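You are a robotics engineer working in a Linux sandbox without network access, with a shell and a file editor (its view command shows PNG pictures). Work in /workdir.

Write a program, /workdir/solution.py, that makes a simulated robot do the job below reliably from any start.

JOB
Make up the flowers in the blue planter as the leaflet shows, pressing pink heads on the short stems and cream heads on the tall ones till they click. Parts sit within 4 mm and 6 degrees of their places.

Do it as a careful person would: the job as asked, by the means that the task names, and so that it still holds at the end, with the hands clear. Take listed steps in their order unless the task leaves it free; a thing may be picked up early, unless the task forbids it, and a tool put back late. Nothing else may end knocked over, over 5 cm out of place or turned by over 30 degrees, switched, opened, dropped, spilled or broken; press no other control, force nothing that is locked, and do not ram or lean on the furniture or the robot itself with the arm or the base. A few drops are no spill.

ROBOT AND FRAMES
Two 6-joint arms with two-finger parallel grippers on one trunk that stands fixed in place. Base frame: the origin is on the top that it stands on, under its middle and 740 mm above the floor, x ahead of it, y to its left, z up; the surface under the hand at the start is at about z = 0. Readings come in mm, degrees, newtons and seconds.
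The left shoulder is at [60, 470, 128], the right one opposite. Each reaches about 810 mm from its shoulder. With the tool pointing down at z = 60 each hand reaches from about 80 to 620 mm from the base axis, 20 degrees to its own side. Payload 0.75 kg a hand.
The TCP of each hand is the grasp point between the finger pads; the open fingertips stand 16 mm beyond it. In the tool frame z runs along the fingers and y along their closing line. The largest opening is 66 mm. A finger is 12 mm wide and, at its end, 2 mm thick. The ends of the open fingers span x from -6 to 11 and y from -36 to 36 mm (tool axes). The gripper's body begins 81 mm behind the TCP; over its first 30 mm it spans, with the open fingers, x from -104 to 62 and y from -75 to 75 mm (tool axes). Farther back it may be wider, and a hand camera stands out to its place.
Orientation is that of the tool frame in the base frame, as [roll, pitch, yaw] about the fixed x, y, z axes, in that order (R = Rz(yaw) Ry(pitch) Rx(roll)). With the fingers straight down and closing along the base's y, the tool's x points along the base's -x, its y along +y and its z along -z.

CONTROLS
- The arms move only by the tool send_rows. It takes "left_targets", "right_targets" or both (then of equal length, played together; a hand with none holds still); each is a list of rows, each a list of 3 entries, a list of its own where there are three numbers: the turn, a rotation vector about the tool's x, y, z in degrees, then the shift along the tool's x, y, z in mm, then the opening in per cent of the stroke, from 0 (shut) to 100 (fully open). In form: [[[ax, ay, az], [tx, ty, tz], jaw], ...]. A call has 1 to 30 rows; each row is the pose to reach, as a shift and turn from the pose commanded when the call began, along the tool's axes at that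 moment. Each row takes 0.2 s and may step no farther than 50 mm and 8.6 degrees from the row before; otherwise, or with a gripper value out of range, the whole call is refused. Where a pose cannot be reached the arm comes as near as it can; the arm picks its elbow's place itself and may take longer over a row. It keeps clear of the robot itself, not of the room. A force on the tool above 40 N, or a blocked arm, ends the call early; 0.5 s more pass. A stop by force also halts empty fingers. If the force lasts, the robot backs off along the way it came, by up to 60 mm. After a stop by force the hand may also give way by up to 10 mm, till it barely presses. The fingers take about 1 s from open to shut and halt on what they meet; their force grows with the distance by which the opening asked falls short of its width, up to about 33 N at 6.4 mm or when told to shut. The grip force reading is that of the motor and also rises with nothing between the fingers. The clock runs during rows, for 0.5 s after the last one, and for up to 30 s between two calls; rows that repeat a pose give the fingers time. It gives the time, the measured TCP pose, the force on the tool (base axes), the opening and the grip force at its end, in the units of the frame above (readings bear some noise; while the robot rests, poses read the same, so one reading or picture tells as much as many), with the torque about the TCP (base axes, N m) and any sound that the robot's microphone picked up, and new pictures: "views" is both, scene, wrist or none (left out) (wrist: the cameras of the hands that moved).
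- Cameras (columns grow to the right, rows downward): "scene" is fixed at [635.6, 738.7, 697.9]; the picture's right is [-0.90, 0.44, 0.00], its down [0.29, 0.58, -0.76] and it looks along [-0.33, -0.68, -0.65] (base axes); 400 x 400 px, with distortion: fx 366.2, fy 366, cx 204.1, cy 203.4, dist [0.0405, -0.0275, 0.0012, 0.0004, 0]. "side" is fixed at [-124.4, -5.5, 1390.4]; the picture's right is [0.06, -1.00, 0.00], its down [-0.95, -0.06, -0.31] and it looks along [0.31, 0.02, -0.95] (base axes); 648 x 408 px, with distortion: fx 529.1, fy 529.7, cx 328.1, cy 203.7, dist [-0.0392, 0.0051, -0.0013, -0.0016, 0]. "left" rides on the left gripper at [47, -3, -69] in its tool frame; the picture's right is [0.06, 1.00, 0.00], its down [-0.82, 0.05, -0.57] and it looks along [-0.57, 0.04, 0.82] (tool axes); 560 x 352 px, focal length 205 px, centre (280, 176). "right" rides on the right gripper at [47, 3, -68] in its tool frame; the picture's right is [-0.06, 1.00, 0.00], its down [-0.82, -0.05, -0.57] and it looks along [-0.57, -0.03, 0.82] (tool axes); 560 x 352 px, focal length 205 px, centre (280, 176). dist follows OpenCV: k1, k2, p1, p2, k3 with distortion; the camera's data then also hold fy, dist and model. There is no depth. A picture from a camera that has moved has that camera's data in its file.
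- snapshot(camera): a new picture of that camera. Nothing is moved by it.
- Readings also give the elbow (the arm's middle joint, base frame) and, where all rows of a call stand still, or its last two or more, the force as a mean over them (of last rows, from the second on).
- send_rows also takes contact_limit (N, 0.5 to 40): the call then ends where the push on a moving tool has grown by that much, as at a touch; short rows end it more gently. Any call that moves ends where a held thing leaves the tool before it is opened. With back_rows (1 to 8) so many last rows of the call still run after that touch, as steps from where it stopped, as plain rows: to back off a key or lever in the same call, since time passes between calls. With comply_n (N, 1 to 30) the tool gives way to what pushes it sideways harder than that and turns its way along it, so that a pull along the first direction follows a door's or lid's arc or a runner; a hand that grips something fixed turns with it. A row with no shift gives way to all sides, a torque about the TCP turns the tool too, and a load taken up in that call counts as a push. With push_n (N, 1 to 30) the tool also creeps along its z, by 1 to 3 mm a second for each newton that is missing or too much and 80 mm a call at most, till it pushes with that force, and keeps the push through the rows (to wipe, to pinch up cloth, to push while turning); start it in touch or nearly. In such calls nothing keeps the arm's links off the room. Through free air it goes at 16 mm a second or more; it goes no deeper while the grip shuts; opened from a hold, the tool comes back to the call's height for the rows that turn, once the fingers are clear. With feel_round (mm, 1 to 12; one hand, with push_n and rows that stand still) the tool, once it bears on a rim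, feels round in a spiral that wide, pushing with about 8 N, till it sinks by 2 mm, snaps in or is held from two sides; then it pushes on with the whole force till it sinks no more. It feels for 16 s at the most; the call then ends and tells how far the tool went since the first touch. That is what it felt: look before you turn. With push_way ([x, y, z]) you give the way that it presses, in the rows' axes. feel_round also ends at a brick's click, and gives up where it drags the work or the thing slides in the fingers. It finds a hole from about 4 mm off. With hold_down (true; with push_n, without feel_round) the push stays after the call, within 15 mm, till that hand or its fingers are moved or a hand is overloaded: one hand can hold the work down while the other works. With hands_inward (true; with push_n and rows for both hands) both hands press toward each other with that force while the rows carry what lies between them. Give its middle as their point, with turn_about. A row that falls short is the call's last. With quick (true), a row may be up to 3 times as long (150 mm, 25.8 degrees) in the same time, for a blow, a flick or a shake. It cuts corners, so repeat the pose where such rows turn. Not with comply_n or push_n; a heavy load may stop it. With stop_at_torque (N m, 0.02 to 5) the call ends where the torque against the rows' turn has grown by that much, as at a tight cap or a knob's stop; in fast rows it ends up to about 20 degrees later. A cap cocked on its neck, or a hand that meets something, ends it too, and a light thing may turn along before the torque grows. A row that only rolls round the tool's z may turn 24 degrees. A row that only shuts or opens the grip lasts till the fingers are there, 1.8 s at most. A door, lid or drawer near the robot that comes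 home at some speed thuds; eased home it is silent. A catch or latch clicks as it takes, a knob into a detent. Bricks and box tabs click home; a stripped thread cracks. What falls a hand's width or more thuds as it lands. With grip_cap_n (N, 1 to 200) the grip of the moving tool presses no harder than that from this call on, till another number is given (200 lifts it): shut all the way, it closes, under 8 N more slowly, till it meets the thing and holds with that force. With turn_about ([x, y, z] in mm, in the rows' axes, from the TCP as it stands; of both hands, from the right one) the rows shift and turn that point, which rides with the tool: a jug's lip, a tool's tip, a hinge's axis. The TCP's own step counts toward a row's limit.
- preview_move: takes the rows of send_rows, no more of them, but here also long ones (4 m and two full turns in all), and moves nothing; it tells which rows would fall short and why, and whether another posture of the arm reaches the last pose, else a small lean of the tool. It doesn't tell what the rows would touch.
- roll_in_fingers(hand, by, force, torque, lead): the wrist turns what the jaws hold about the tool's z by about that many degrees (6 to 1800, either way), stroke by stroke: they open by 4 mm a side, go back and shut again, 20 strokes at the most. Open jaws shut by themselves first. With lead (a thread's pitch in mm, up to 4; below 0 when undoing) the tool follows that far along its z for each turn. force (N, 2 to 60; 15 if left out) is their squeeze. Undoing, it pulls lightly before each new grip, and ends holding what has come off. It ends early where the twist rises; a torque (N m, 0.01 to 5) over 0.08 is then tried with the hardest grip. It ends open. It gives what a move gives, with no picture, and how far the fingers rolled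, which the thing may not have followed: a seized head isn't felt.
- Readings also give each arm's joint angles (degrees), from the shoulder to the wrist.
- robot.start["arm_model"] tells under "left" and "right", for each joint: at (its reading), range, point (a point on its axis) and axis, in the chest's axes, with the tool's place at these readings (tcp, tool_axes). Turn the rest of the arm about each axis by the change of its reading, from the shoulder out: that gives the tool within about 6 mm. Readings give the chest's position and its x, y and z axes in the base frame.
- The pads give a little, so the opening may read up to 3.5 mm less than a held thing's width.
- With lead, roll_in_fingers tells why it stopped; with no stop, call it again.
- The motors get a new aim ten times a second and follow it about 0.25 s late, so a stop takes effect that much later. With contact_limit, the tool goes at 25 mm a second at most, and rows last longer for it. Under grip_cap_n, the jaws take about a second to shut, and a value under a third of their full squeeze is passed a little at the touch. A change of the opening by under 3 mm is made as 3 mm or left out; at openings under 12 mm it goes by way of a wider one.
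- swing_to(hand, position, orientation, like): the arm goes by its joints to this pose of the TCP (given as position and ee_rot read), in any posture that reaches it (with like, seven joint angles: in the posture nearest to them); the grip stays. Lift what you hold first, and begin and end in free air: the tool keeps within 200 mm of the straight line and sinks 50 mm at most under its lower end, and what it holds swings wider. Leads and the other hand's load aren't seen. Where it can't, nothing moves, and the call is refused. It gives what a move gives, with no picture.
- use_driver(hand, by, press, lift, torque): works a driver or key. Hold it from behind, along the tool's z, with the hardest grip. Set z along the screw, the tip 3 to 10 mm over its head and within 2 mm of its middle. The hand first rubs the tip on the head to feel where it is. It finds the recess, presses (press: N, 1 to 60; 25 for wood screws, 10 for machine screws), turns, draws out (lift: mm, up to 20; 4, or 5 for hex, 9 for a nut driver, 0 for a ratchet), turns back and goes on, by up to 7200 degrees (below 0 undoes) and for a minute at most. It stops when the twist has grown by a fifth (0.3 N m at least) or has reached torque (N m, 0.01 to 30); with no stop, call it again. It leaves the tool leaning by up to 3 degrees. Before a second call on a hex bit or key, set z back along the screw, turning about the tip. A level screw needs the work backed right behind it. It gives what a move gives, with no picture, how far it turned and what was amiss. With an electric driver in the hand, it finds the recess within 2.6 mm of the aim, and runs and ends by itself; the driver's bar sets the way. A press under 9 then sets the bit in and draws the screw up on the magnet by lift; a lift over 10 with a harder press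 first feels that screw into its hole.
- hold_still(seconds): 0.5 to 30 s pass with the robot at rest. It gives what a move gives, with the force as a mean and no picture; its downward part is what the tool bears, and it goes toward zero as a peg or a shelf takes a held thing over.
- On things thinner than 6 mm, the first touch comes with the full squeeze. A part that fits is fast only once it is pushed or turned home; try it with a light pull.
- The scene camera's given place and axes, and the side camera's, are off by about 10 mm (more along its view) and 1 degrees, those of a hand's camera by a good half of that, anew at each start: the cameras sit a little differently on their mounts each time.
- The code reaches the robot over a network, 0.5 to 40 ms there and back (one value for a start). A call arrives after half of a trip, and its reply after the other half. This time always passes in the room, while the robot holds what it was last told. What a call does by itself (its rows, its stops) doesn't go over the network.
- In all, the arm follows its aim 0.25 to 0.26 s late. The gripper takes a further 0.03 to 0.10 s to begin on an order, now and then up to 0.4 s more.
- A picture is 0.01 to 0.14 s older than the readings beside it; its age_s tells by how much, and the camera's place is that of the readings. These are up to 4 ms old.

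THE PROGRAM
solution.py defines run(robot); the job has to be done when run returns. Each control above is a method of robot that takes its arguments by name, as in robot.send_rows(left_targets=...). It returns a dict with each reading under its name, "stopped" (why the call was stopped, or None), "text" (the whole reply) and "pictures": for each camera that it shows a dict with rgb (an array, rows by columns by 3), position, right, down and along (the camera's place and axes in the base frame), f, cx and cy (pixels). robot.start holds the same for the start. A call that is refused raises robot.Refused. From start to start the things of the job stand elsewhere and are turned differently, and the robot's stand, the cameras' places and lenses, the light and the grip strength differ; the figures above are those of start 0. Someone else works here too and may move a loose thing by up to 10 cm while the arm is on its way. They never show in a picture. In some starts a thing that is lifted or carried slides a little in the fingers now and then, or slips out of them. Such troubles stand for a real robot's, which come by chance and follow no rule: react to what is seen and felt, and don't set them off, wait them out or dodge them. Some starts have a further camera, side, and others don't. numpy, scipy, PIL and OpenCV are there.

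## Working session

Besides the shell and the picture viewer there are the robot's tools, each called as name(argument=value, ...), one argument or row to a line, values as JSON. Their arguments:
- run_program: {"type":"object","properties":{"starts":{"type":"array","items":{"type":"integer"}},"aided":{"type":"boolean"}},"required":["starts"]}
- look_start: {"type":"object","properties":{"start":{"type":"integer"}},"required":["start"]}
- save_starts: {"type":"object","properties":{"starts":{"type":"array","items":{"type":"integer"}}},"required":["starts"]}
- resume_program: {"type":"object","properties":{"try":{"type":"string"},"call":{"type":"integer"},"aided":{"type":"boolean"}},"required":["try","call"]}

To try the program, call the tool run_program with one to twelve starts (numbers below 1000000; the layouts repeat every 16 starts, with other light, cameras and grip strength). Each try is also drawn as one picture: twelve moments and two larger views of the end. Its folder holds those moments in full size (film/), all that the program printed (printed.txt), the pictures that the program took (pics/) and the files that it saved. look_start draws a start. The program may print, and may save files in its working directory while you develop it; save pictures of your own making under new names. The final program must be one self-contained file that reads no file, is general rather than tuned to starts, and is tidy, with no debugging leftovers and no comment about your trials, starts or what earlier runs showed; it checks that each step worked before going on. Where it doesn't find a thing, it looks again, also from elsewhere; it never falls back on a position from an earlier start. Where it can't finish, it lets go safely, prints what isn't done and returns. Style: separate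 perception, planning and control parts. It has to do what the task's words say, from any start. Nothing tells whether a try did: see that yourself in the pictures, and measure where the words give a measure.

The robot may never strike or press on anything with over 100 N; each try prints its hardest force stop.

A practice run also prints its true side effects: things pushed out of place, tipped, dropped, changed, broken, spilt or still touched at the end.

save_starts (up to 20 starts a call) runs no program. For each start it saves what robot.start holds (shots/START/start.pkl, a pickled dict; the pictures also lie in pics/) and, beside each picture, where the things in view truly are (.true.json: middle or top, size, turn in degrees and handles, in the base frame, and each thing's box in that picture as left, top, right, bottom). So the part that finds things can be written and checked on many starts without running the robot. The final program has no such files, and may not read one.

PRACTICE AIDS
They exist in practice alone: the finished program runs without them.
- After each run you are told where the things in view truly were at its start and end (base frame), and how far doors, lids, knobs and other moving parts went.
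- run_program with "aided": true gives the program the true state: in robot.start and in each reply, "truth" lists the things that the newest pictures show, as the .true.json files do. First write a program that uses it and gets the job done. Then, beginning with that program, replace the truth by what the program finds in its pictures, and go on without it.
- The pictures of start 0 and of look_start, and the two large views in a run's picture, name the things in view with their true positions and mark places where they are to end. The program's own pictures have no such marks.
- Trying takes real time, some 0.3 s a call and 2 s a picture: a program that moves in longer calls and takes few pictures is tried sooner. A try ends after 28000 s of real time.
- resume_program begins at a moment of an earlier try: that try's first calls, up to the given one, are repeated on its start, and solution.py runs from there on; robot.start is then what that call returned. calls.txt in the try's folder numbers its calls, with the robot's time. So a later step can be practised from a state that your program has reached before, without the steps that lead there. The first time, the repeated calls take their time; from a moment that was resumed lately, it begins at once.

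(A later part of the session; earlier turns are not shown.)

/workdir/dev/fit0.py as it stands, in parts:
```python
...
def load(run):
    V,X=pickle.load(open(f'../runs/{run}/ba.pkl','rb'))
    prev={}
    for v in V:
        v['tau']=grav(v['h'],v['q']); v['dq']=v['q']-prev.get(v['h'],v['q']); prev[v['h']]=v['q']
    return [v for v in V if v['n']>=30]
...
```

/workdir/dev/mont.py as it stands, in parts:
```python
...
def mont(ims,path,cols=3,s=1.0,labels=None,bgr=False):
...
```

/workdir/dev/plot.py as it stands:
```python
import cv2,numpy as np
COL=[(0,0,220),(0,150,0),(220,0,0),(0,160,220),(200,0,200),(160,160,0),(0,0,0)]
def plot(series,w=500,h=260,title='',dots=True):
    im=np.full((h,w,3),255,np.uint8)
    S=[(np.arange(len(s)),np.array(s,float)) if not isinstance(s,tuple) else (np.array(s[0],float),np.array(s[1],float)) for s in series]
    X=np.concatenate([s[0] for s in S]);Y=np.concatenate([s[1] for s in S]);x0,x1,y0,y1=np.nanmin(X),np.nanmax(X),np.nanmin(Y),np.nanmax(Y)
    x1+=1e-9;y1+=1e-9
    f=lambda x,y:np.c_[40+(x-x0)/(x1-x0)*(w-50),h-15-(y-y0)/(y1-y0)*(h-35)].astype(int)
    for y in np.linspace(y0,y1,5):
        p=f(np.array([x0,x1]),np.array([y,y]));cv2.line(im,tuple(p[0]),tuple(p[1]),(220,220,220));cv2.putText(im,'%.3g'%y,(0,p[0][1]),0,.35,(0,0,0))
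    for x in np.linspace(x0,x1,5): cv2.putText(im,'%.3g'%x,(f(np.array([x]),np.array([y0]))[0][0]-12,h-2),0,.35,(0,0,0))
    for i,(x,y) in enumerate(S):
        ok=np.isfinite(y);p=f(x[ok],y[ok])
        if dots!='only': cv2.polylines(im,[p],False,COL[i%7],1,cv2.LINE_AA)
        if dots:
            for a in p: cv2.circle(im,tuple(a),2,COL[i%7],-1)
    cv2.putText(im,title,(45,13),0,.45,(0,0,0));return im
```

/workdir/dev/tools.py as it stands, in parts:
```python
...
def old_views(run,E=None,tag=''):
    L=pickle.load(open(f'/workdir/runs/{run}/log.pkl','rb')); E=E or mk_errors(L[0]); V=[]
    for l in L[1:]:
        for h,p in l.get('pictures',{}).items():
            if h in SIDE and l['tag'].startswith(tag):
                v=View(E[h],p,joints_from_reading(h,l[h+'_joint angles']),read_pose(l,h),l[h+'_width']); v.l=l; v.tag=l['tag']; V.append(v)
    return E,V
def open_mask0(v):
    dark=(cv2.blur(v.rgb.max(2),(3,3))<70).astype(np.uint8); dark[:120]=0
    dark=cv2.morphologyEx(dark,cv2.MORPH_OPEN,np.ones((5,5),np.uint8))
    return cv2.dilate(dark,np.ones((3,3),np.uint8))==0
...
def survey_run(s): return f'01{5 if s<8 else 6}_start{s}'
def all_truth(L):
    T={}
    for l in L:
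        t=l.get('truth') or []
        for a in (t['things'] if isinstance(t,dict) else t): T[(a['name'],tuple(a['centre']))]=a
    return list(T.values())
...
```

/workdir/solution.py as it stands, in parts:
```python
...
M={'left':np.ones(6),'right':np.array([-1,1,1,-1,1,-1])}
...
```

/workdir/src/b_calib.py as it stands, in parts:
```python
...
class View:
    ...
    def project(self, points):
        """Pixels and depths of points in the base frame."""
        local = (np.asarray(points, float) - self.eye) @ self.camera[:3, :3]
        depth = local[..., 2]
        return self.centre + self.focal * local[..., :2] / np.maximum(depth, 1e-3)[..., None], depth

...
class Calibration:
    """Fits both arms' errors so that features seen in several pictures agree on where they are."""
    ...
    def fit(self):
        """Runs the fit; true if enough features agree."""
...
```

```bash
cd /workdir; cat dev/t7.py dev/mont.py dev/pics.py dev/t2.py; ls v shots/0 shots/0/pics; ls runs/015_start0; python -c "
import pickle,json
s=pickle.load(open('shots/0/start.pkl','rb'));print(s.keys()); print(s['text'][:3000]); print({k:{a:(b if a!='rgb' else b.shape) for a,b in v.items()} for k,v in s['pictures'].items()})"; cat shots/0/pics/*side.true.json | head -c 2500
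```

```text
from tools import *
from plot import plot
rows=[]
for s in range(16):
    L=pickle.load(open(f'../runs/{survey_run(s)}/log.pkl','rb'))
    for l in L:
        if l['tag'] in('fric','survey','ext'):
            for h in SIDE:
                q=joints_from_reading(h,l[h+'_joint angles']);a=l['aim'][h];d=a-l['from'][h]
                up,fo,wr,T=arm_frames(h,q); r=lambda p:(p-shoulder(h))@heading(q[0])
                rows.append(np.r_[s,h=='left',l['tag']=='fric',(a-q)/DEG,d/DEG,r(fo[:3,3]),r(wr[:3,3]),r(T[:3,3])])
A=np.array(rows);np.save('../v/fric.npy',A)
ims=[]
for j in range(6):
    x=(A[:,16]*.6+A[:,17]*.4) if j<2 else (A[:,16]*.6+A[:,17]*.4-A[:,15])
    S=[(x[m],A[m,3+j]) for m in [(A[:,9+j]*sg>.5)&(A[:,2]==f) for f in (0,1) for sg in (1,-1)]]
    ims.append(plot(S,600,380,f'J{j+1} lead: red +,green -,blue slow+,orange slow-','only'))
mont(ims,'../v/a.png',3,bgr=True)
for s in range(16):
    print(s,[[round(np.median(A[(A[:,0]==s)&(A[:,1]==h)&(A[:,2]==1)&(A[:,9+j]*sg>.5),3+j]),2) for j in (1,2) for sg in (1,-1)] for h in (0,1)].__repr__().replace('np.float64',''))
import cv2,numpy as np
def mont(ims,path,cols=3,s=1.0,labels=None,bgr=False):
    o=[]
    for i,im in enumerate(ims):
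        if isinstance(im,str): im=cv2.imread(im)
        elif im.ndim==2: im=cv2.cvtColor(im.astype(np.uint8),cv2.COLOR_GRAY2BGR)
        elif not bgr: im=np.ascontiguousarray(im[:,:,::-1])
        if s!=1: im=cv2.resize(im,None,fx=s,fy=s,interpolation=cv2.INTER_CUBIC if s>1 else cv2.INTER_AREA)
        im=im.copy()
        if labels: cv2.putText(im,str(labels[i]),(3,14),0,0.5,(0,255,255),1)
        o.append(im)
    h=max(i.shape[0] for i in o);w=max(i.shape[1] for i in o)
    o=[cv2.copyMakeBorder(i,0,h-i.shape[0],0,w-i.shape[1],0) for i in o]
    while len(o)%cols:o.append(o[0]*0)
    cv2.imwrite(path,np.vstack([np.hstack(o[i:i+cols]) for i in range(0,len(o),cols)]))
import sys,pickle
from mont import *
L=pickle.load(open(f'/workdir/runs/{sys.argv[1]}/log.pkl','rb'))
tags=sys.argv[2].split(','); cols=int(sys.argv[3]) if len(sys.argv)>3 else 3; s=float(sys.argv[4]) if len(sys.argv)>4 else .9
ims=[];lab=[]
for i,l in enumerate(L):
    for h,p in (l.get('pictures') or {}).items():
        if h in('left','right') and (l['tag'] in tags or tags==['all']) and i: ims.append(p['rgb']);lab.append(f"{i} {l['tag']} {h}")
if len(sys.argv)>5: k=eval('slice(%s)'%sys.argv[5]); ims=ims[k];lab=lab[k]
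mont(ims,'/workdir/v/a.png',cols,s,lab)
from tools import *
E,pts=pickle.load(open('/workdir/runs/004_start0/cal.pkl','rb'))
_,V=old_views('007_start0',E,'obj'); _,W=old_views('004_start0',E)
# holes
obs=[]
for v in V+W:
    g=v.rgb[...,0].astype(np.float32); bg=cv2.morphologyEx(g,cv2.MORPH_CLOSE,np.ones((15,15)))
    d=np.clip(1-g/np.maximum(bg,1),0,1); n,lab,st,ce=cv2.connectedComponentsWithStats(((d>.4)&(bg>110)).astype(np.uint8))
    for k in range(1,n):
        p=v.on_level(ce[k],50)
        if st[k,4]>=6 and st[k,4]<200 and abs(p[0]-437)<22 and abs(p[1]-46)<115: obs.append((v,ce[k],p,st[k,4]))
P=np.array([o[2] for o in obs]); used=np.zeros(len(P),bool);H=[]
while True:
    D=(norm(P[:,None]-P[None])<3)&~used[None]&~used[:,None]; i=D.sum(1).argmax()
    if D[i].sum()<12:break
    used|=norm(P-P[i])<10; o=[obs[j] for j in np.flatnonzero(D[i])]
    X=meet(np.array([a[0].eye for a in o]),np.array([a[0].rays(a[1]) for a in o]));H.append(X)
    dia=np.median([2*np.sqrt(a[3]/np.pi*a[0].project(X)[1]**3/204.7**2/(a[0].eye[2]-50)) for a in o])
    print(X,len(o),P[D[i]].std(0),round(dia,1))
H=np.array(H);R=axis_turn(2,-1*DEG);print(((H-[437,46,0])@R)[np.argsort(H[:,1])].T)
ims=[]
def side(v,c,w,h,res=.2):
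    d=unit((np.array(c)-v.eye)*[1,1,0]); return grid(ortho(v,c,np.cross(d,UP),UP,w,h,res),w,h,res,10,0,c[2])
ims.append(side(V[22],[366,465,30],70,70));ims.append(side(V[21],[366,465,30],70,70));ims.append(side(V[10],[171,300,20],70,70));ims.append(side(V[5],[398,-237,120],70,70))
ims=[np.hstack(ims)]
ims.append(grid(ortho(V[3],[250,-300,29],[-.087,1,0.06],[-1,-.087,0],140,70,.2),140,70,.2))
ims[1]=np.hstack([ims[1],grid(ortho(V[1],[250,-300,29],[-.087,1,0.06],[-1,-.087,0],140,70,.2),140,70,.2)])
R=axis_turn(2,-92*DEG)
ims.append(grid(ortho(V[15],[212,35,44],R[:,0],R[:,1],280,90,.2),280,90,.2))
cv2.imwrite('../v/a.png',np.vstack(ims)[...,::-1])
# gripper carving
_,G=old_views('007_start0',E,'grip')
out=[]
for tag in ('grip100','grip10'):
    xs,ys,zs=np.arange(-150,90,2.),np.arange(-100,100,2.),np.arange(-230,30,2.)
    X=np.stack(np.meshgrid(xs,ys,zs,indexing='ij'),-1).reshape(-1,3); votes=np.zeros(len(X))
    for v in G:
        if v.tag!=tag: continue
        T=E['left'].tool(joints_from_reading('left',v.l['left_joint angles']),read_pose(v.l,'left'))
        uv,d=v.project(carry(T,X)); u=np.round(uv).astype(int); ok=(d>5)&(u[:,0]>=0)&(u[:,0]<560)&(u[:,1]>=0)&(u[:,1]<352)
        r=v.rgb.astype(int); bright=((r[...,0]-r[...,2]>22)&(r[...,0]>70))|(r[...,0]>125)
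        votes[ok]+=bright[u[ok,1],u[ok,0]]
    occ=(votes<1).reshape(len(xs),len(ys),len(zs)); np.save(f'../v/{tag}.npy',occ)
    a=(occ.sum(1).T>0)*80+np.minimum(occ.sum(1).T*6,170);b=(occ.sum(0).T>0)*80+np.minimum(occ.sum(0).T*6,170)
    f=lambda m:cv2.cvtColor(cv2.resize(m[::-1].astype(np.uint8),None,fx=4,fy=4,interpolation=0),cv2.COLOR_GRAY2RGB)
    out+=[grid(f(a),240,260,.5,20,-31,-101),grid(f(b),200,260,.5,20,-1,-101)]
cv2.imwrite('../v/b.png',np.hstack(out)[...,::-1])
shots/0:
pics
start.pkl

shots/0/pics:
000_left.json
000_left.png
000_left.true.json
000_right.json
000_right.png
000_right.true.json
000_scene.json
000_scene.png
000_scene.true.json
000_side.json
000_side.png
000_side.true.json

v:
a.png
b.png
c.png
d.png
fric.npy
g0.png
g1.png
g2.png
g3.png
grip10.npy
grip100.npy
mask_left.png
mask_right.png
calls.txt
film
film.png
log.pkl
out.txt
pics
printed.txt
solution.py
dict_keys(['stopped', 'text', 'clock', 'left_position', 'left_ee_rot', 'left_force', 'left_moment', 'left_width', 'left_finger_force', 'left_joint angles', 'left_elbow', 'right_position', 'right_ee_rot', 'right_force', 'right_moment', 'right_width', 'right_finger_force', 'right_joint angles', 'right_elbow', 'chest position', 'chest axes', 'pictures', 'arm_model'])
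clock: 0.0
left_position: [352.8, 37.0, 230.3]
left_ee_rot: [179.8, -0.1, 179.9]
left_force: [-0.5, -1.4, 0.3]
left_moment: [-0.02, 0.0, 0.01]
left_width: 66.0
left_finger_force: 0.1
left_joint angles: [55.9, 45.3, 0.0, 18.2, 0.0, 116.7, 55.8]
left_elbow: [203.1, 258.9, 297.1]
right_position: [361.5, -301.5, 254.1]
right_ee_rot: [-179.7, -0.4, -179.9]
right_force: [0.3, -0.2, 0.0]
right_moment: [0.03, 0.01, -0.01]
right_width: 66.0
right_finger_force: 0.1
right_joint angles: [29.2, -2.2, 0.0, 87.6, 0.0, 95.0, 29.0]
right_elbow: [102.1, -446.0, 430.0]
chest position: [-0.1, -0.0, 128.0]
chest axes: [[1.0, 0.0, 0.0], [0.0, 1.0, 0.0], [0.0, 0.0, 1.0]]
{'scene': {'position': array([635.6, 738.7, 697.9]), 'right': array([-0.8978,  0.4403,  0.    ]), 'down': array([ 0.2868,  0.5849, -0.7587]), 'along': array([-0.3341, -0.6812, -0.6514]), 'f': 366.2, 'cx': 204.1, 'cy': 203.4, 'fy': 366.0, 'dist': array([ 0.0405, -0.0275,  0.0012,  0.0004,  0.    ]), 'model': 'radial', 'age_s': 0.055, 'rgb': (400, 400, 3)}, 'right': {'position': array([ 315. , -299.4,  323.3]), 'right': array([ 0.0578,  0.9983, -0.0052]), 'down': array([ 0.8209, -0.0446,  0.5693]), 'along': array([ 0.5681, -0.0372, -0.822 ]), 'f': 204.7, 'cx': 280.0, 'cy': 176.0, 'age_s': 0.043, 'rgb': (352, 560, 3)}, 'left': {'position': array([305.9,  34.1, 298.3]), 'right': array([-0.0586,  0.9983,  0.004 ]), 'down': array([0.8182, 0.0457, 0.5731]), 'along': array([ 0.5719,  0.0369, -0.8195]), 'f': 204.7, 'cx': 280.0, 'cy': 176.0, 'age_s': 0.046, 'rgb': (352, 560, 3)}, 'side': {'position': array([-124.4,   -5.5, 1390.4]), 'right': array([ 0.0581, -0.9983,  0.    ]), 'down': array([-0.9491, -0.0552, -0.3102]), 'along': array([ 0.3096,  0.018 , -0.9507]), 'f': 529.1, 'cx': 328.1, 'cy': 203.7, 'fy': 529.7, 'dist': array([-0.0392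,  0.0051, -0.0013, -0.0016,  0.    ]), 'model': 'radial', 'age_s': 0.028, 'rgb': (408, 648, 3)}}
{"time_s": 0.0, "things": [{"name": "blue stoneware planter", "centre": [212.0, 35.0, 22.0], "size": [272.0, 74.0, 44.0], "yaw": -92.0, "tilt": 0, "foot_top_z": [0.0, 44.0], "box": [269, 221, 373, 260]}, {"name": "drilled oak block", "centre": [437.0, 46.0, 25.0], "size": [256.0, 58.0, 50.0], "yaw": -91.0, "tilt": 0, "foot_top_z": [0.0, 50.0], "box": [283, 152, 369, 178]}, {"name": "leaf sprig", "centre": [250.0, -300.0, 26.0], "size": [45.0, 45.0, 122.0], "yaw": 5.0, "tilt": 97, "foot_top_z": [-13.0, 65.0], "box": [424, 228, 470, 243]}, {"name": "leaf sprig", "centre": [344.0, -43.0, 26.0], "size": [45.0, 45.0, 122.0], "yaw": 87.0, "tilt": 97, "foot_top_z": [-7.0, 59.0], "box": [346, 174, 362, 216]}, {"name": "leaf sprig", "centre": [541.0, -31.0, 26.0], "size": [45.0, 45.0, 122.0], "yaw": -13.0, "tilt": 97, "foot_top_z": [-13.0, 65.0], "box": [334, 121, 374, 143]}, {"name": "leaf sprig", "centre": [550.0, -167.0, 26.0], "size": [45.0, 45.0, 122.0], "yaw": -177.0, "tilt": 97, "foot_top_z": [-4.0, 56.0], "box": [378, 123, 421, 138]}, {"name": "short flower stem", "centre": [393.0, -172.0, 73.0], "size": [7.0, 7.0, 134.0], "yaw": -86.0, "tilt": 0, "foot_top_z": [6.0, 140.0], "box": [399, 166, 407, 182]}, {"name": "short flower stem", "centre": [398.0, -237.0, 73.0], "size": [7.0, 7.0, 134.0], "yaw": -86.0, "tilt": 0, "foot_top_z": [6.0, 140.0], "box": [422, 166, 432, 182]}, {"name": "short flower stem", "centre": [403.0, -303.0, 73.0], "size": [7.0, 7.0, 134.0], "yaw": -86.0, "tilt": 0, "foot_top_z": [6.0, 140.0], "box": [446, 165, 458, 182]}, {"name": "tall flower stem", "centre": [448.0, -137.0, 97.0], "size": [7.0, 7.0, 181.0], "yaw": -86.0, "tilt": 2, "foot_top_z": [6.0,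 187.0], "box": [386, 137, 397, 164]}, {"name": "tall flower stem", "centre": [453.0, -203.0, 97.0], "size": [7.0, 7.0, 181.0], "yaw": -86.0, "tilt": 2, "foot_top_z": [6.0, 187.0], "box": [409, 136, 423, 164]}, {"name": "tall flower stem", "centre": [458.0, -268.0, 97.0], "size": [7.0, 7.0, 181.0], "yaw": -86.0, "tilt": 2, "foot_top_z": [6.0, 187.0], "box": [433, 146, 442, 164]}, {"name": "tall flower stem", "centre": [463.0, -333.0, 97.0], "size": [7.0, 7.0, 181.0], "yaw": -86.0, "tilt": 2, "foot_top_z": [6.0, 187.0], "box": [456, 150, 467, 163]}, {"name": "pink flower head", "centre": [171.0, 300.0, 20.0], "size": [43.0, 42.0, 40.0], "yaw": 136.0, "tilt": 0, "foot_top_z": [0.0, 40.0], "box": [212, 241, 229, 257]}, {"name": "pink flower head", "centre": [366.0, 465.0, 30.0], "size": [43
```

View /workdir/start0/pics/000_side.png

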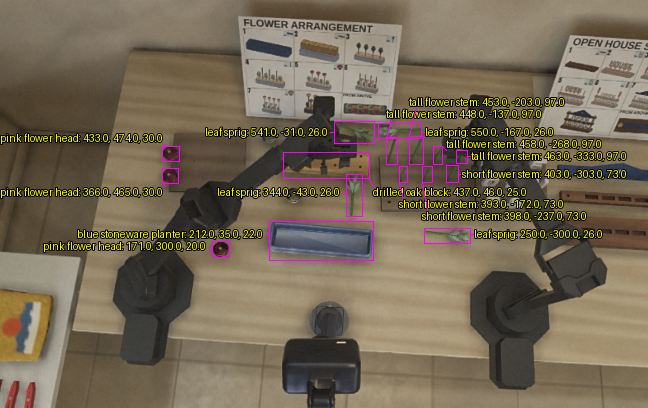

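```bash
cd /workdir/dev; cat > t8.py <<'E'
from tools import *
import multiprocessing as mp
def one(s):
    cv2.setNumThreads(1)
    t=time.process_time()
    E,V=old_views(survey_run(s),None,'survey')
    c=Calibration(E,V); t1=time.process_time()-t; ok=c.fit()
    P=c.points
    pickle.dump((E,P),open(f'../runs/{survey_run(s)}/cal.pkl','wb'))
    return s,ok,len(c.pairs),len(P),round(c.miss,2),round(t1,1),round(time.process_time()-t,1),np.r_[E['left'].zeros/DEG,E['left'].values[6:9]].round(1),np.r_[E['right'].zeros/DEG,E['right'].values[6:9]].round(1),(abs(P[:,2])<8).sum()
with mp.Pool(2) as p:
    for r in p.imap(one,range(16)): print(*r)
E
OMP_NUM_THREADS=1 OPENBLAS_NUM_THREADS=1 python t8.py; python pics.py 015_start3 survey 4 0.7
```

```text
0 True 10100 382 0.29 4.1 7.1 [-0.5 -0.4 -0.6 -0.3 -1.1 -1.6 -0.4  3.  -4.1] [-0.1 -0.  -0.5 -1.9  1.8  2.6 -2.2 -4.1  7.2] 16
1 True 8637 263 0.3 2.8 5.2 [-0.6 -0.  -0.5  0.  -0.8 -0.4  4.4 -1.1 -2.3] [-0.5 -0.1  0.  -0.7  1.8 -2.2 -1.7 -3.4  8.5] 26
2 True 10191 424 0.27 4.9 8.4 [ 1.  -0.2  0.5 -1.8 -1.3 -2.1 -2.  -2.6  4.4] [-1.5 -0.1 -0.1  4.9 -1.1 -3.  -5.4 -0.2  7.8] 16
3 True 7767 242 0.34 3.3 5.8 [-0.5 -0.2  0.1  0.9  2.   1.  -7.  -0.5  6.1] [ 1.4 -0.1  0.1 -4.4  1.7 -2.3  2.8  2.7  4.7] 23
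4 True 6973 204 0.31 3.9 7.0 [-0.7 -0.1  0.2  1.3 -0.9 -4.9 -7.2  0.8  2.4] [ 0.2 -0.4  0.3 -1.7  0.6 -0.7 -0.4 -2.2  1.7] 30
5 True 8709 329 0.27 4.0 6.2 [-0.5 -0.2 -0.  -0.4 -1.4 -0.9 -7.8 -3.6  6.9] [ 0.1 -0.  -0.2 -1.9  1.3  2.6  6.6 -1.7 -8.7] 27
6 True 9475 388 0.26 2.8 4.9 [ 0.1  0.2  0.  -0.  -0.3  0.7  4.6 -2.3  2.6] [-1.  -0.  -0.3  2.7  0.   0.4 -9.5  0.5 15.7] 29
7 True 8374 310 0.26 3.8 5.9 [ 0.5 -0.2  0.1  0.3  1.8  1.9 -0.3  3.4 -2.3] [ 0.2 -0.4  0.1  1.  -0.8 -2.6  3.1 -3.   3.3] 33
8 True 8269 255 0.28 2.8 5.9 [ 1.1 -0.3 -0.3 -2.5  1.3  1.5 -0.7 -9.4 -3. ] [ 0.9 -0.2 -0.  -2.1 -0.4 -0.1  2.9 -3.   8.5] 23
9 True 10278 353 0.28 3.6 6.3 [ 0.3 -0.4  0.2 -1.6 -0.6  2.1 -6.8 -1.1  4.8] [-0.2 -0.1 -0.5  0.1  1.1 -1.8 -2.8  3.2  6.3] 12
10 True 9949 333 0.3 2.9 5.5 [-1.4 -0.4 -0.7  4.5  1.3 -1.9  0.  -3.1 -4.1] [ 1.1  0.1 -0.3 -2.7 -0.6  2.6  0.8  5.8  3. ] 13
11 True 7866 240 0.32 2.9 5.6 [-1.3  0.4 -0.1  2.7 -0.1 -2.4  4.5 -0.5 -7.4] [ 1.3  0.2 -0.1 -4.5  1.1  1.7 -0.1 -3.2  3.7] 25
12 True 7632 336 0.29 3.6 6.2 [ 1.8 -0.1  0.3 -4.1 -0.6 -0.9 -8.2 -1.2  3.8] [ 0.4  0.5 -0.1 -0.3 -2.2 -2.4 -4.9  1.2 -0.6] 21
13 True 8916 338 0.26 4.0 7.0 [ 0.2 -0.1 -0.2  0.2  2.3 -2.3 -2.5 -1.3 -2. ] [ 0.7  0.2 -0.5 -1.4  0.8  0.6 -8.8 -3.3  5. ] 14
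14 True 9473 373 0.31 4.1 6.6 [ 2.8 -0.2 -0.  -7.9 -1.2 -0.4 -3.5 -0.3  6.2] [-0.  -0.1  0.  -0.8 -0.8  2.4 -7.9  5.4 10.1] 29
15 True 8868 296 0.3 2.8 5.3 [ 0.1 -0.4 -0.1  0.2  0.8 -5.1 -0.1  0.6 -4.6] [ 0.4  0.3 -0.8 -0.6  0.1  6.5 -8.4  3.8  4.9] 36
```

View /workdir/v/a.png

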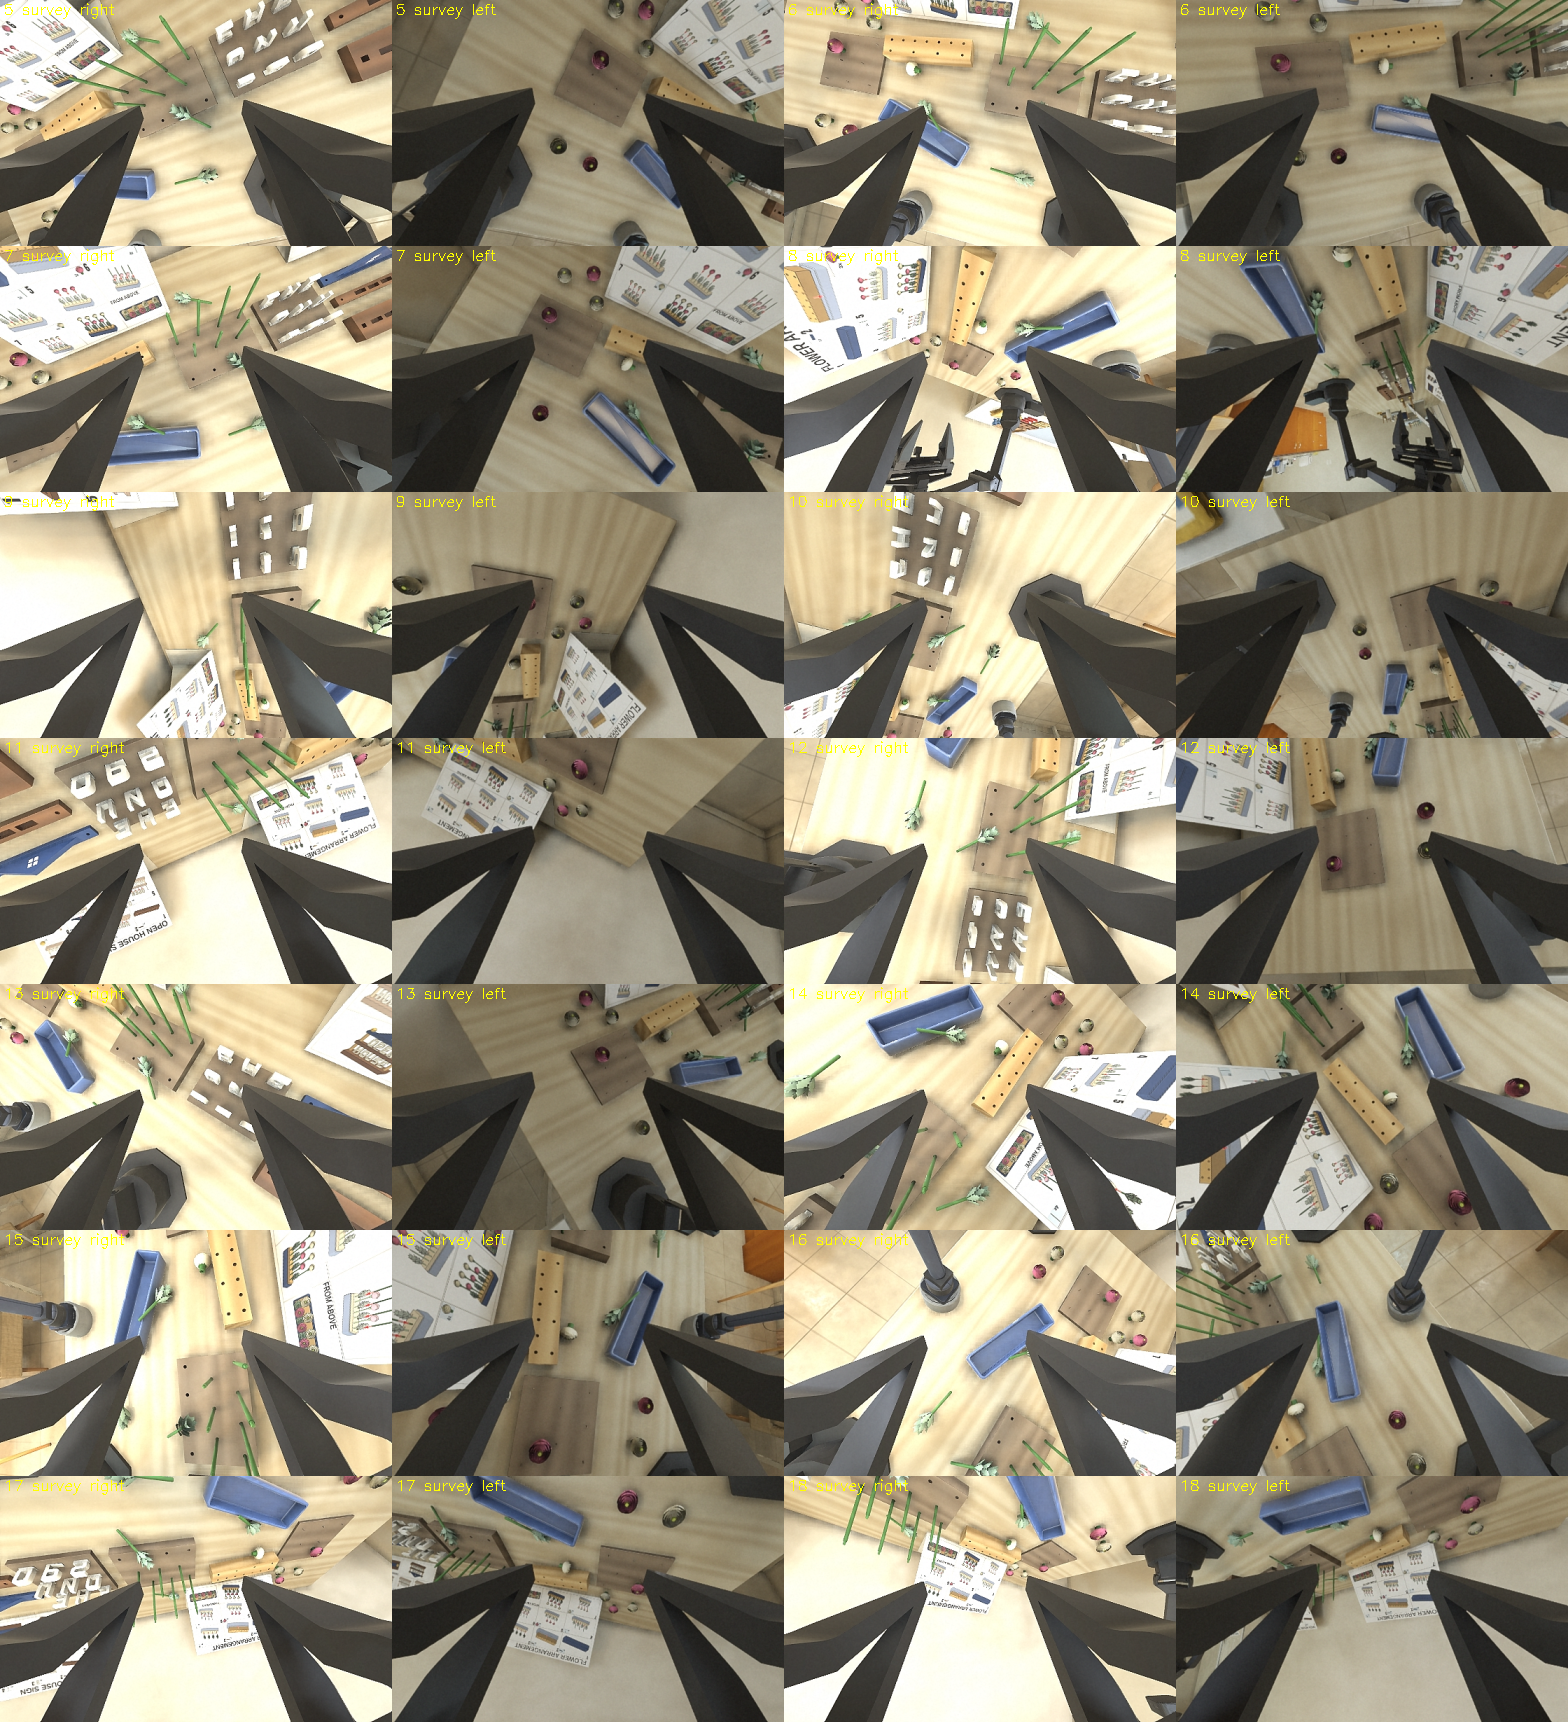

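```bash
cd /workdir; cat runs/013_start0/solution.py; cat runs/013_start0/out.txt; cd dev; python pics.py 013_start0 all 3 0.9
```

```text
import sys; sys.path.insert(0,'/workdir/dev')
from xp import *
O=np.array([2.5,-4,3])
def run(robot):
    x=X(robot)
    try: go(x)
    finally: x.save()
def go(x):
    h='left'
    x.swing('left'); x.swing('right')
    top=np.array([197,31,142])+O
    x.by('right',[0,-30,80])
    x.by(h,[0,60,120])
    x.go('right',aim(top+[110,-110,25],top+[0,0,-10]),jaw=100)
    base=np.array([171,300,0])+O
    Rg=tool_axes(-60*DEG,25*DEG); T=pose(base+[0,0,26],Rg)
    x.go(h,shifted(T,[0,0,110])); x.snap(h,'pre')
    x.hover(h,T,1.2,2,60); x.snap(h,'at')
    x.grip(h,0,views='wrist',tag='shut'); x.show(h,T,'shut')
    F=carry(inverse(x.tool(h)),base); x.p(F)
    x.by(h,[0,0,200],15,views='wrist',tag='lifted'); x.show(h)
    x.truth('side','pink')
    Rg=tool_axes(-72*DEG,25*DEG); P=pose(top-Rg@F,Rg)
    x.go(h,shifted(P,[0,0,70]))
    x.hover(h,shifted(P,[0,0,10]),up=55)
    x.snap(h,'hover'); x.snap('right','hover'); x.truth('side','pink','short')
    x.push(h,push_n=8,feel_round=4); x.show(h,P)
    x.snap(h,'in'); x.snap('right','in'); x.truth('side','pink','short')
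    for f in (12,18,24,30):
        r=x.push(h,15,push_n=f); x.show(h,P); x.truth('side','pink','short')
        if 'click' in r['text']: break
    x.snap(h,'in'); x.snap('right','in')
    x.by(h,[0,0,45],4); x.show(h,P);  x.truth('side','pink','short'); x.snap('right','in')
    x.by(h,[0,0,-45],4); x.show(h,P)
    x.grip(h,100); x.show(h,P)
    x.by(h,[0,0,80],8); x.snap(h,'done'); x.snap('right','done'); x.truth('side','pink','short')
   ! 8  {'left hand out of reach, approached as far as the arm can': "row 13 (row 13: the arm would meet the robot's body; short by 9.0 mm and 0.0 degrees)"}
8 hover l t 177.4 p [173.52 296.36  39.66] err [ 0.02  0.36 10.66] [ 0.03  0.12 -0.16] lag [ 0.14  0.26 10.52] F [-1.9, 0.4, 3.4] w 66.0 0.0
   ! 9  {'left hand out of reach, approached as far as the arm can': "row 12 (row 12: the arm would meet the robot's body; short by 3.0 mm and 0.0 degrees)"}
9 hover l t 180.5 p [172.59 295.76  38.56] err [-0.91 -0.24  9.56] [ 0.05 -0.14 -0.05] lag [-0.47  0.02 19.93] F [-0.6, 0.5, 3.1] w 66.0 0.2
11 shut l t 182.9 p [172.79 295.56  38.38] err [-0.71 -0.44  9.38] [-0.13 -0.23 -0.05] lag [-0.27 -0.18 19.73] F [-0.73, 1.11, 6.13] w 41.7 33.1
[15.11  0.75 31.99]
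12  l t 186.4 p [169.43 299.03 233.45]  lag [-1.37  1.32 14.23] F [-1.0, 2.2, -2.9] w 41.7 33.4
     T pink flower head [166.0, 301.0, 215.0] 136.0 1 [194.0, 235.0]
     T pink flower head [366.0, 465.0, 30.0] 89.0 0 [10.0, 50.0]
     T pink flower head [433.0, 474.0, 30.0] 81.0 0 [10.0, 50.0]
15 hover l t 191.6 p [199.06  27.04 205.89] err [ 0.22  0.44 15.51] [0.75 0.21 0.1 ] lag [ 0.29  0.3  15.55] F [0.6, -0.3, 2.4] w 41.7 32.7
16 hover l t 194.3 p [198.42  26.71 192.14] err [-0.42  0.11  1.76] [-0.02 -0.01  0.12] lag [-0.11  0.37 17.31] F [0.3, -0.7, 1.7] w 41.7 32.8
     T short flower stem [197.0, 31.0, 75.0] -34.0 0 [8.0, 142.0]
     T short flower stem [398.0, -237.0, 73.0] -86.0 0 [6.0, 140.0]
     T short flower stem [403.0, -303.0, 73.0] -86.0 0 [6.0, 140.0]
     T pink flower head [198.0, 29.0, 174.0] 125.0 1 [153.0, 194.0]
     T pink flower head [366.0, 465.0, 30.0] 89.0 0 [10.0, 50.0]
     T pink flower head [433.0, 474.0, 30.0] 81.0 0 [10.0, 50.0]
   ! 20  {'the left tool went since the first touch': [-1.0, -1.2, 0.0]}
20 push l t 212.4 p [198.    23.8  179.67]  lag [0. 0. 0.] F [0.12, 0.34, 9.48] w 41.6 32.6
20  l t 212.4 p [198.    23.8  179.67] err [-0.84 -2.81 -0.71] [-1.46 -0.47 -1.05] lag [0. 0. 0.] F [0.12, 0.34, 9.48] w 41.6 32.6
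     T short flower stem [196.0, 31.0, 75.0] -14.0 1 [8.0, 142.0]
     T short flower stem [398.0, -237.0, 73.0] -86.0 0 [6.0, 140.0]
     T short flower stem [403.0, -303.0, 73.0] -86.0 0 [6.0, 140.0]
     T pink flower head [197.0, 25.0, 162.0] 123.0 2 [141.0, 183.0]
     T pink flower head [366.0, 465.0, 30.0] 89.0 0 [10.0, 50.0]
     T pink flower head [433.0, 474.0, 30.0] 81.0 0 [10.0, 50.0]
24 push l t 216.1 p [200.04  22.82 179.61]  lag [0. 0. 0.] F [0.53, -0.18, 13.69] w 41.6 32.4
24  l t 216.1 p [200.04  22.82 179.61] err [ 1.2  -3.79 -0.77] [-2.13 -0.63  0.04] lag [0. 0. 0.] F [0.53, -0.18, 13.69] w 41.6 32.4
     T short flower stem [197.0, 30.0, 75.0] -14.0 2 [7.0, 142.0]
     T short flower stem [398.0, -237.0, 73.0] -86.0 0 [6.0, 140.0]
     T short flower stem [403.0, -303.0, 73.0] -86.0 0 [6.0, 140.0]
     T pink flower head [199.0, 24.0, 162.0] 124.0 2 [141.0, 183.0]
     T pink flower head [366.0, 465.0, 30.0] 89.0 0 [10.0, 50.0]
     T pink flower head [433.0, 474.0, 30.0] 81.0 0 [10.0, 50.0]
26 push l t 219.7 p [200.45  21.64 179.61]  lag [0. 0. 0.] F [0.9, 0.26, 19.03] w 41.6 32.9
26  l t 219.7 p [200.45  21.64 179.61] err [ 1.61 -4.97 -0.77] [-2.97 -0.97 -0.01] lag [0. 0. 0.] F [0.9, 0.26, 19.03] w 41.6 32.9
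     T short flower stem [197.0, 29.0, 75.0] -14.0 2 [7.0, 142.0]
     T short flower stem [398.0, -237.0, 73.0] -86.0 0 [6.0, 140.0]
     T short flower stem [403.0, -303.0, 73.0] -86.0 0 [6.0, 140.0]
     T pink flower head [199.0, 23.0, 162.0] 124.0 2 [141.0, 183.0]
     T pink flower head [366.0, 465.0, 30.0] 89.0 0 [10.0, 50.0]
     T pink flower head [433.0, 474.0, 30.0] 81.0 0 [10.0, 50.0]
28 push l t 223.2 p [201.25  19.05 178.64]  lag [0. 0. 0.] F [1.47, -1.12, 25.22] w 41.5 33.0
28  l t 223.2 p [201.25  19.05 178.64] err [ 2.41 -7.55 -1.74] [-4.2  -1.42  0.04] lag [0. 0. 0.] F [1.47, -1.12, 25.22] w 41.5 33.0
     T short flower stem [197.0, 29.0, 74.0] -15.0 3 [7.0, 142.0]
     T short flower stem [398.0, -237.0, 73.0] -86.0 0 [6.0, 140.0]
     T short flower stem [403.0, -303.0, 73.0] -86.0 0 [6.0, 140.0]
     T pink flower head [200.0, 21.0, 161.0] 123.0 4 [139.0, 183.0]
     T pink flower head [366.0, 465.0, 30.0] 89.0 0 [10.0, 50.0]
     T pink flower head [433.0, 474.0, 30.0] 81.0 0 [10.0, 50.0]
30 push l t 226.8 p [198.11  22.9  113.41]  lag [0. 0. 0.] F [2.06, -6.86, 18.33] w 41.5 32.3
30  l t 226.8 p [198.11  22.9  113.41] err [ -0.73  -3.71 -66.97] [-1.99 -0.41  0.  ] lag [0. 0. 0.] F [2.06, -6.86, 18.33] w 41.5 32.3
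     T short flower stem [190.0, 50.0, 75.0] -22.0 3 [8.0, 142.0]
     T short flower stem [398.0, -237.0, 73.0] -86.0 0 [6.0, 140.0]
     T short flower stem [403.0, -303.0, 73.0] -86.0 0 [6.0, 140.0]
     T pink flower head [195.0, 28.0, 105.0] -178.0 88 [81.0, 129.0]
     T pink flower head [366.0, 465.0, 30.0] 89.0 0 [10.0, 50.0]
     T pink flower head [433.0, 474.0, 30.0] 81.0 0 [10.0, 50.0]
34  l t 230.1 p [196.03  27.78 130.42] err [ -2.81   1.17 -49.96] [ 1.66  0.65 -0.02] lag [ -2.    4.8 -27.7] F [0.0, -2.2, -3.6] w 41.5 32.8
     T short flower stem [189.0, 55.0, 76.0] -20.0 2 [9.0, 143.0]
     T short flower stem [398.0, -237.0, 73.0] -86.0 0 [6.0, 140.0]
     T short flower stem [403.0, -303.0, 73.0] -86.0 0 [6.0, 140.0]
     T pink flower head [194.0, 34.0, 123.0] -148.0 92 [98.0, 147.0]
     T pink flower head [366.0, 465.0, 30.0] 89.0 0 [10.0, 50.0]
     T pink flower head [433.0, 474.0, 30.0] 81.0 0 [10.0, 50.0]
37  l t 233.3 p [197.38  27.17 106.45] err [ -1.46   0.56 -73.93] [-0.52 -0.08  0.05] lag [-0.8  4.4 -6.8] F [-0.6, 0.3, 2.8] w 41.5 32.8
38  l t 235.7 p [197.3   27.54 104.62] err [ -1.54   0.94 -75.76] [-0.23 -0.    0.05] lag [-0.9  4.8 -8.6] F [-0.67, 1.17, 0.94] w 65.5 0.2
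     T short flower stem [189.0, 55.0, 75.0] -19.0 2 [8.0, 142.0]
     T short flower stem [398.0, -237.0, 73.0] -86.0 0 [6.0, 140.0]
     T short flower stem [403.0, -303.0, 73.0] -86.0 0 [6.0, 140.0]
     T pink flower head [183.0, 28.0, 79.0] -163.0 90 [49.0, 109.0]
     T pink flower head [366.0, 465.0, 30.0] 89.0 0 [10.0, 50.0]
     T pink flower head [433.0, 474.0, 30.0] 81.0 0 [10.0, 50.0]
```

View /workdir/v/a.png

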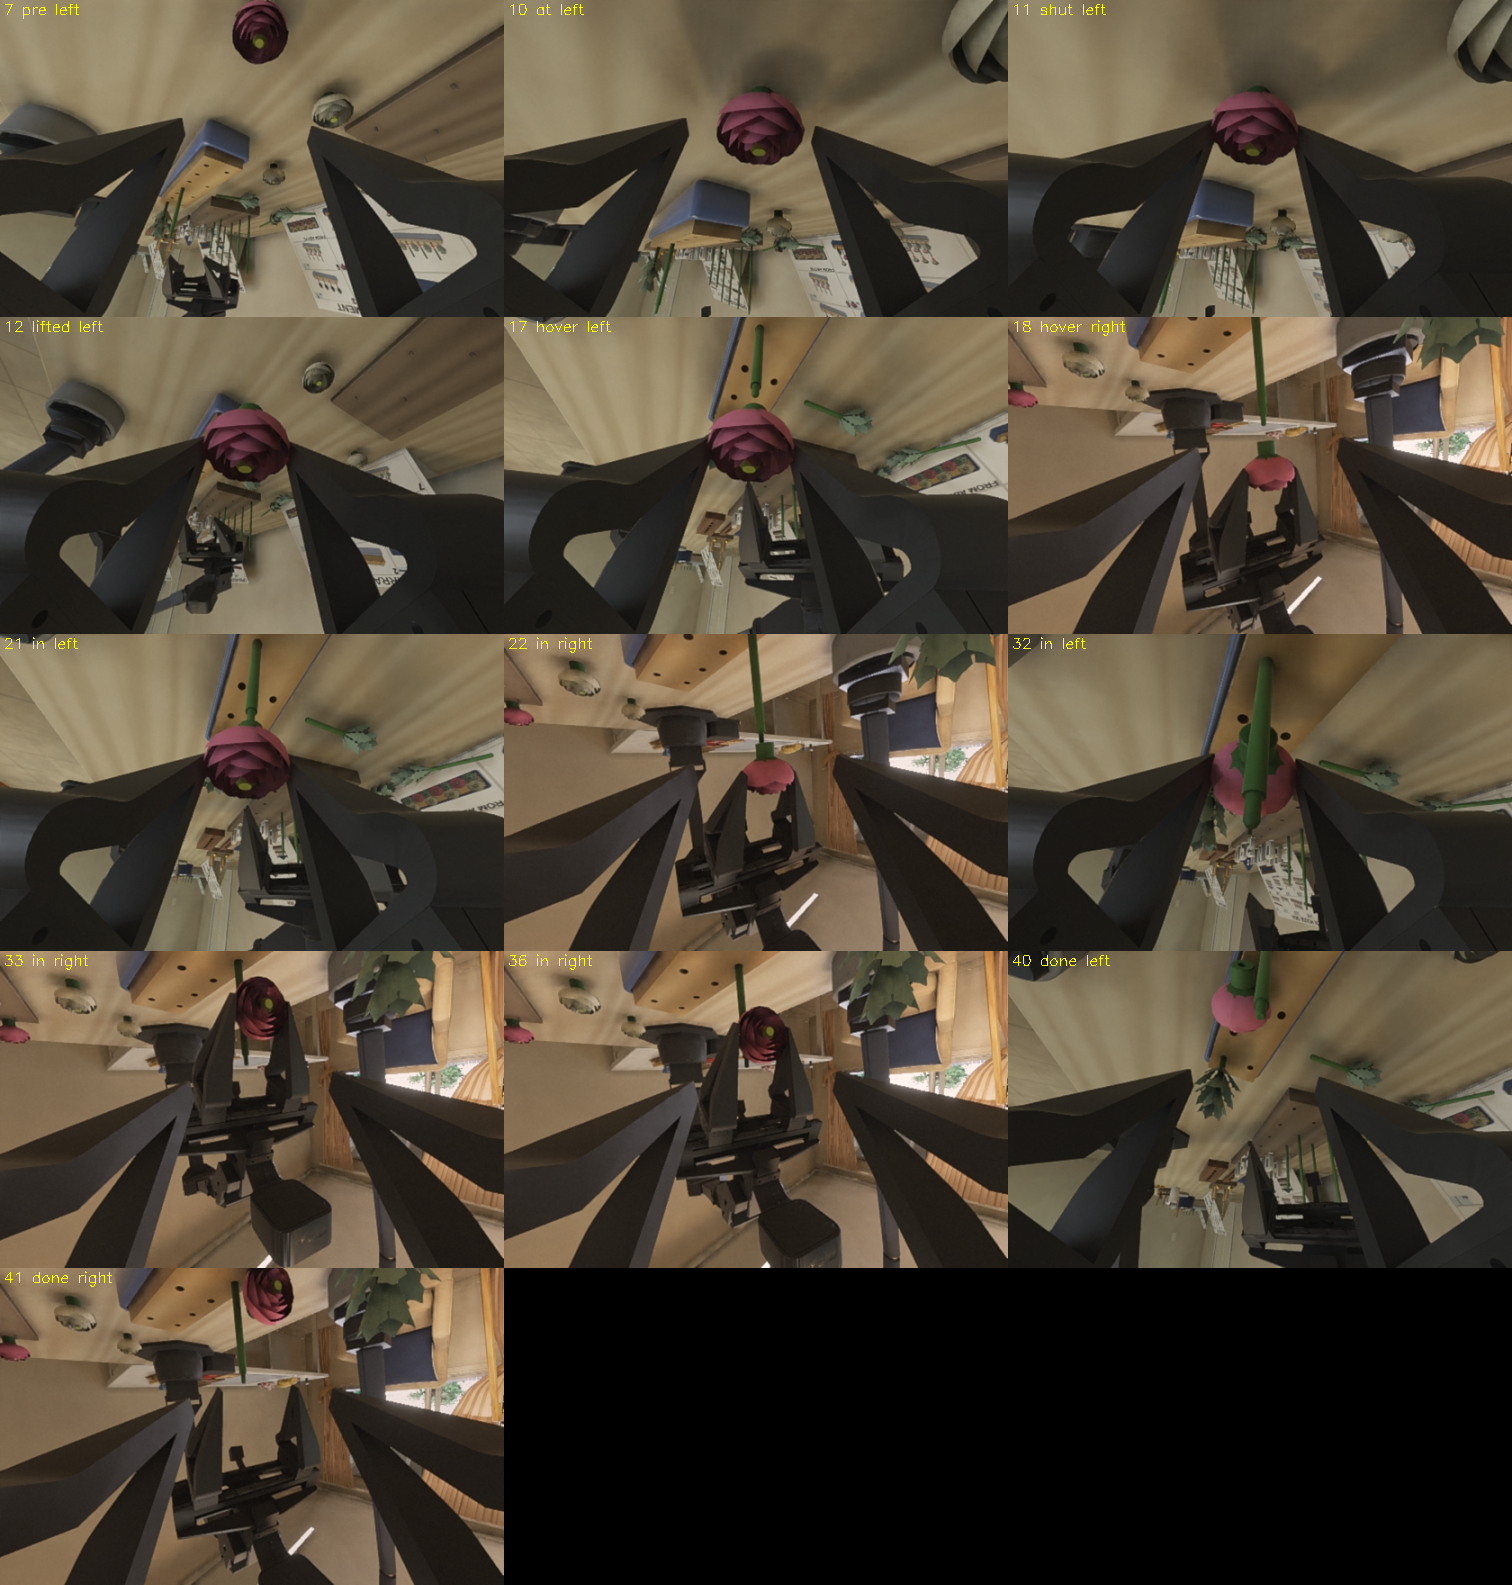

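```bash
cd /workdir/dev; cat >> tools.py <<'E'
def load_survey(s):
    E,P=pickle.load(open(f'/workdir/runs/{survey_run(s)}/cal.pkl','rb'))
    L=pickle.load(open(f'/workdir/runs/{survey_run(s)}/log.pkl','rb'))
    return E,old_views(survey_run(s),E,'survey')[1],all_truth(L[:20]),P
def level_warp(v,im,z,res=2,x0=-120,x1=860,y0=-720,y1=720):
    xs=np.arange(x1,x0,-res);ys=np.arange(y1,y0,-res)
    P=np.stack(np.broadcast_arrays(xs[:,None],ys[None],z),-1); uv,d=v.project(P); uv[d<1]=-9
    return cv2.remap(im,uv[...,0].astype(np.float32),uv[...,1].astype(np.float32),cv2.INTER_LINEAR,borderValue=[np.nan]*4)
E
cat > t9.py <<'E'
from tools import *
import warnings; warnings.simplefilter('ignore')
ims=[]
for s in range(16):
    E,V,T,P=load_survey(s); out=[]
    for h in SIDE:
        W=[]
        for v in V:
            if v.hand!=h: continue
            im=v.rgb.astype(np.float32); im[~open_mask0(v)]=np.nan
            W.append(level_warp(v,im,0,8))
        W=np.array(W); M=np.nanmedian(W,0)
        ratio=np.array([np.nanmedian((w/M)[40:110,30:150].reshape(-1,3),0) for w in W])
        out.append((np.nanmedian(M[40:110,30:150].reshape(-1,3),0),np.nanstd(ratio,0)))
        if s in(3,7): ims.append(np.nan_to_num(M).astype(np.uint8))
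    print(s,*[a for o in out for a in o])
mont(ims,'../v/a.png',2,4)
E
python t9.py
```

```text
0 [126.59 110.25  83.16] [0.05 0.06 0.06] [141.17 114.47  85.18] [0.03 0.03 0.03]
1 [149.73 133.79 105.64] [0.05 0.05 0.06] [135.58 122.25  96.32] [0.04 0.04 0.04]
2 [162.73 145.27 111.31] [0.04 0.04 0.04] [167.29 145.64 110.28] [0.05 0.05 0.05]
3 [149.68 136.28 109.19] [0.05 0.05 0.05] [228.22 204.59 164.27] [0.01 0.03 0.04]
4 [132.03 119.05  95.15] [0.04 0.04 0.04] [136.31 123.36  97.87] [0.05 0.05 0.05]
5 [153.44 134.73 108.77] [0.05 0.05 0.05] [148.14 128.55 103.06] [0.03 0.03 0.04]
6 [114.5  105.2   83.96] [0.03 0.02 0.03] [146.28 127.4   96.87] [0.03 0.03 0.03]
7 [149.05 132.46 107.93] [0.06 0.06 0.07] [153.08 136.38 110.6 ] [0.04 0.04 0.05]
8 [160.8  144.78 111.95] [0.05 0.05 0.05] [148.22 132.   101.31] [0.04 0.04 0.04]
9 [163.31 147.52 120.88] [0.04 0.04 0.04] [162.23 142.76 114.06] [0.04 0.04 0.04]
10 [151.95 142.17 115.33] [0.04 0.04 0.04] [153.69 136.17 104.42] [0.04 0.05 0.05]
11 [149.47 135.33 104.97] [0.05 0.05 0.05] [145.76 131.82 103.22] [0.06 0.06 0.06]
12 [117.88 106.97  79.86] [0.04 0.04 0.04] [117.65  97.73  70.59] [0.05 0.05 0.05]
13 [145.25 123.31  95.51] [0.05 0.05 0.05] [141.82 128.04 101.11] [0.05 0.05 0.05]
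14 [162.29 142.55 113.71] [0.04 0.04 0.04] [153.67 136.44 108.84] [0.06 0.06 0.06]
15 [166.38 144.09 110.66] [0.05 0.05 0.05] [158.86 140.35 112.45] [0.04 0.04 0.04]
```

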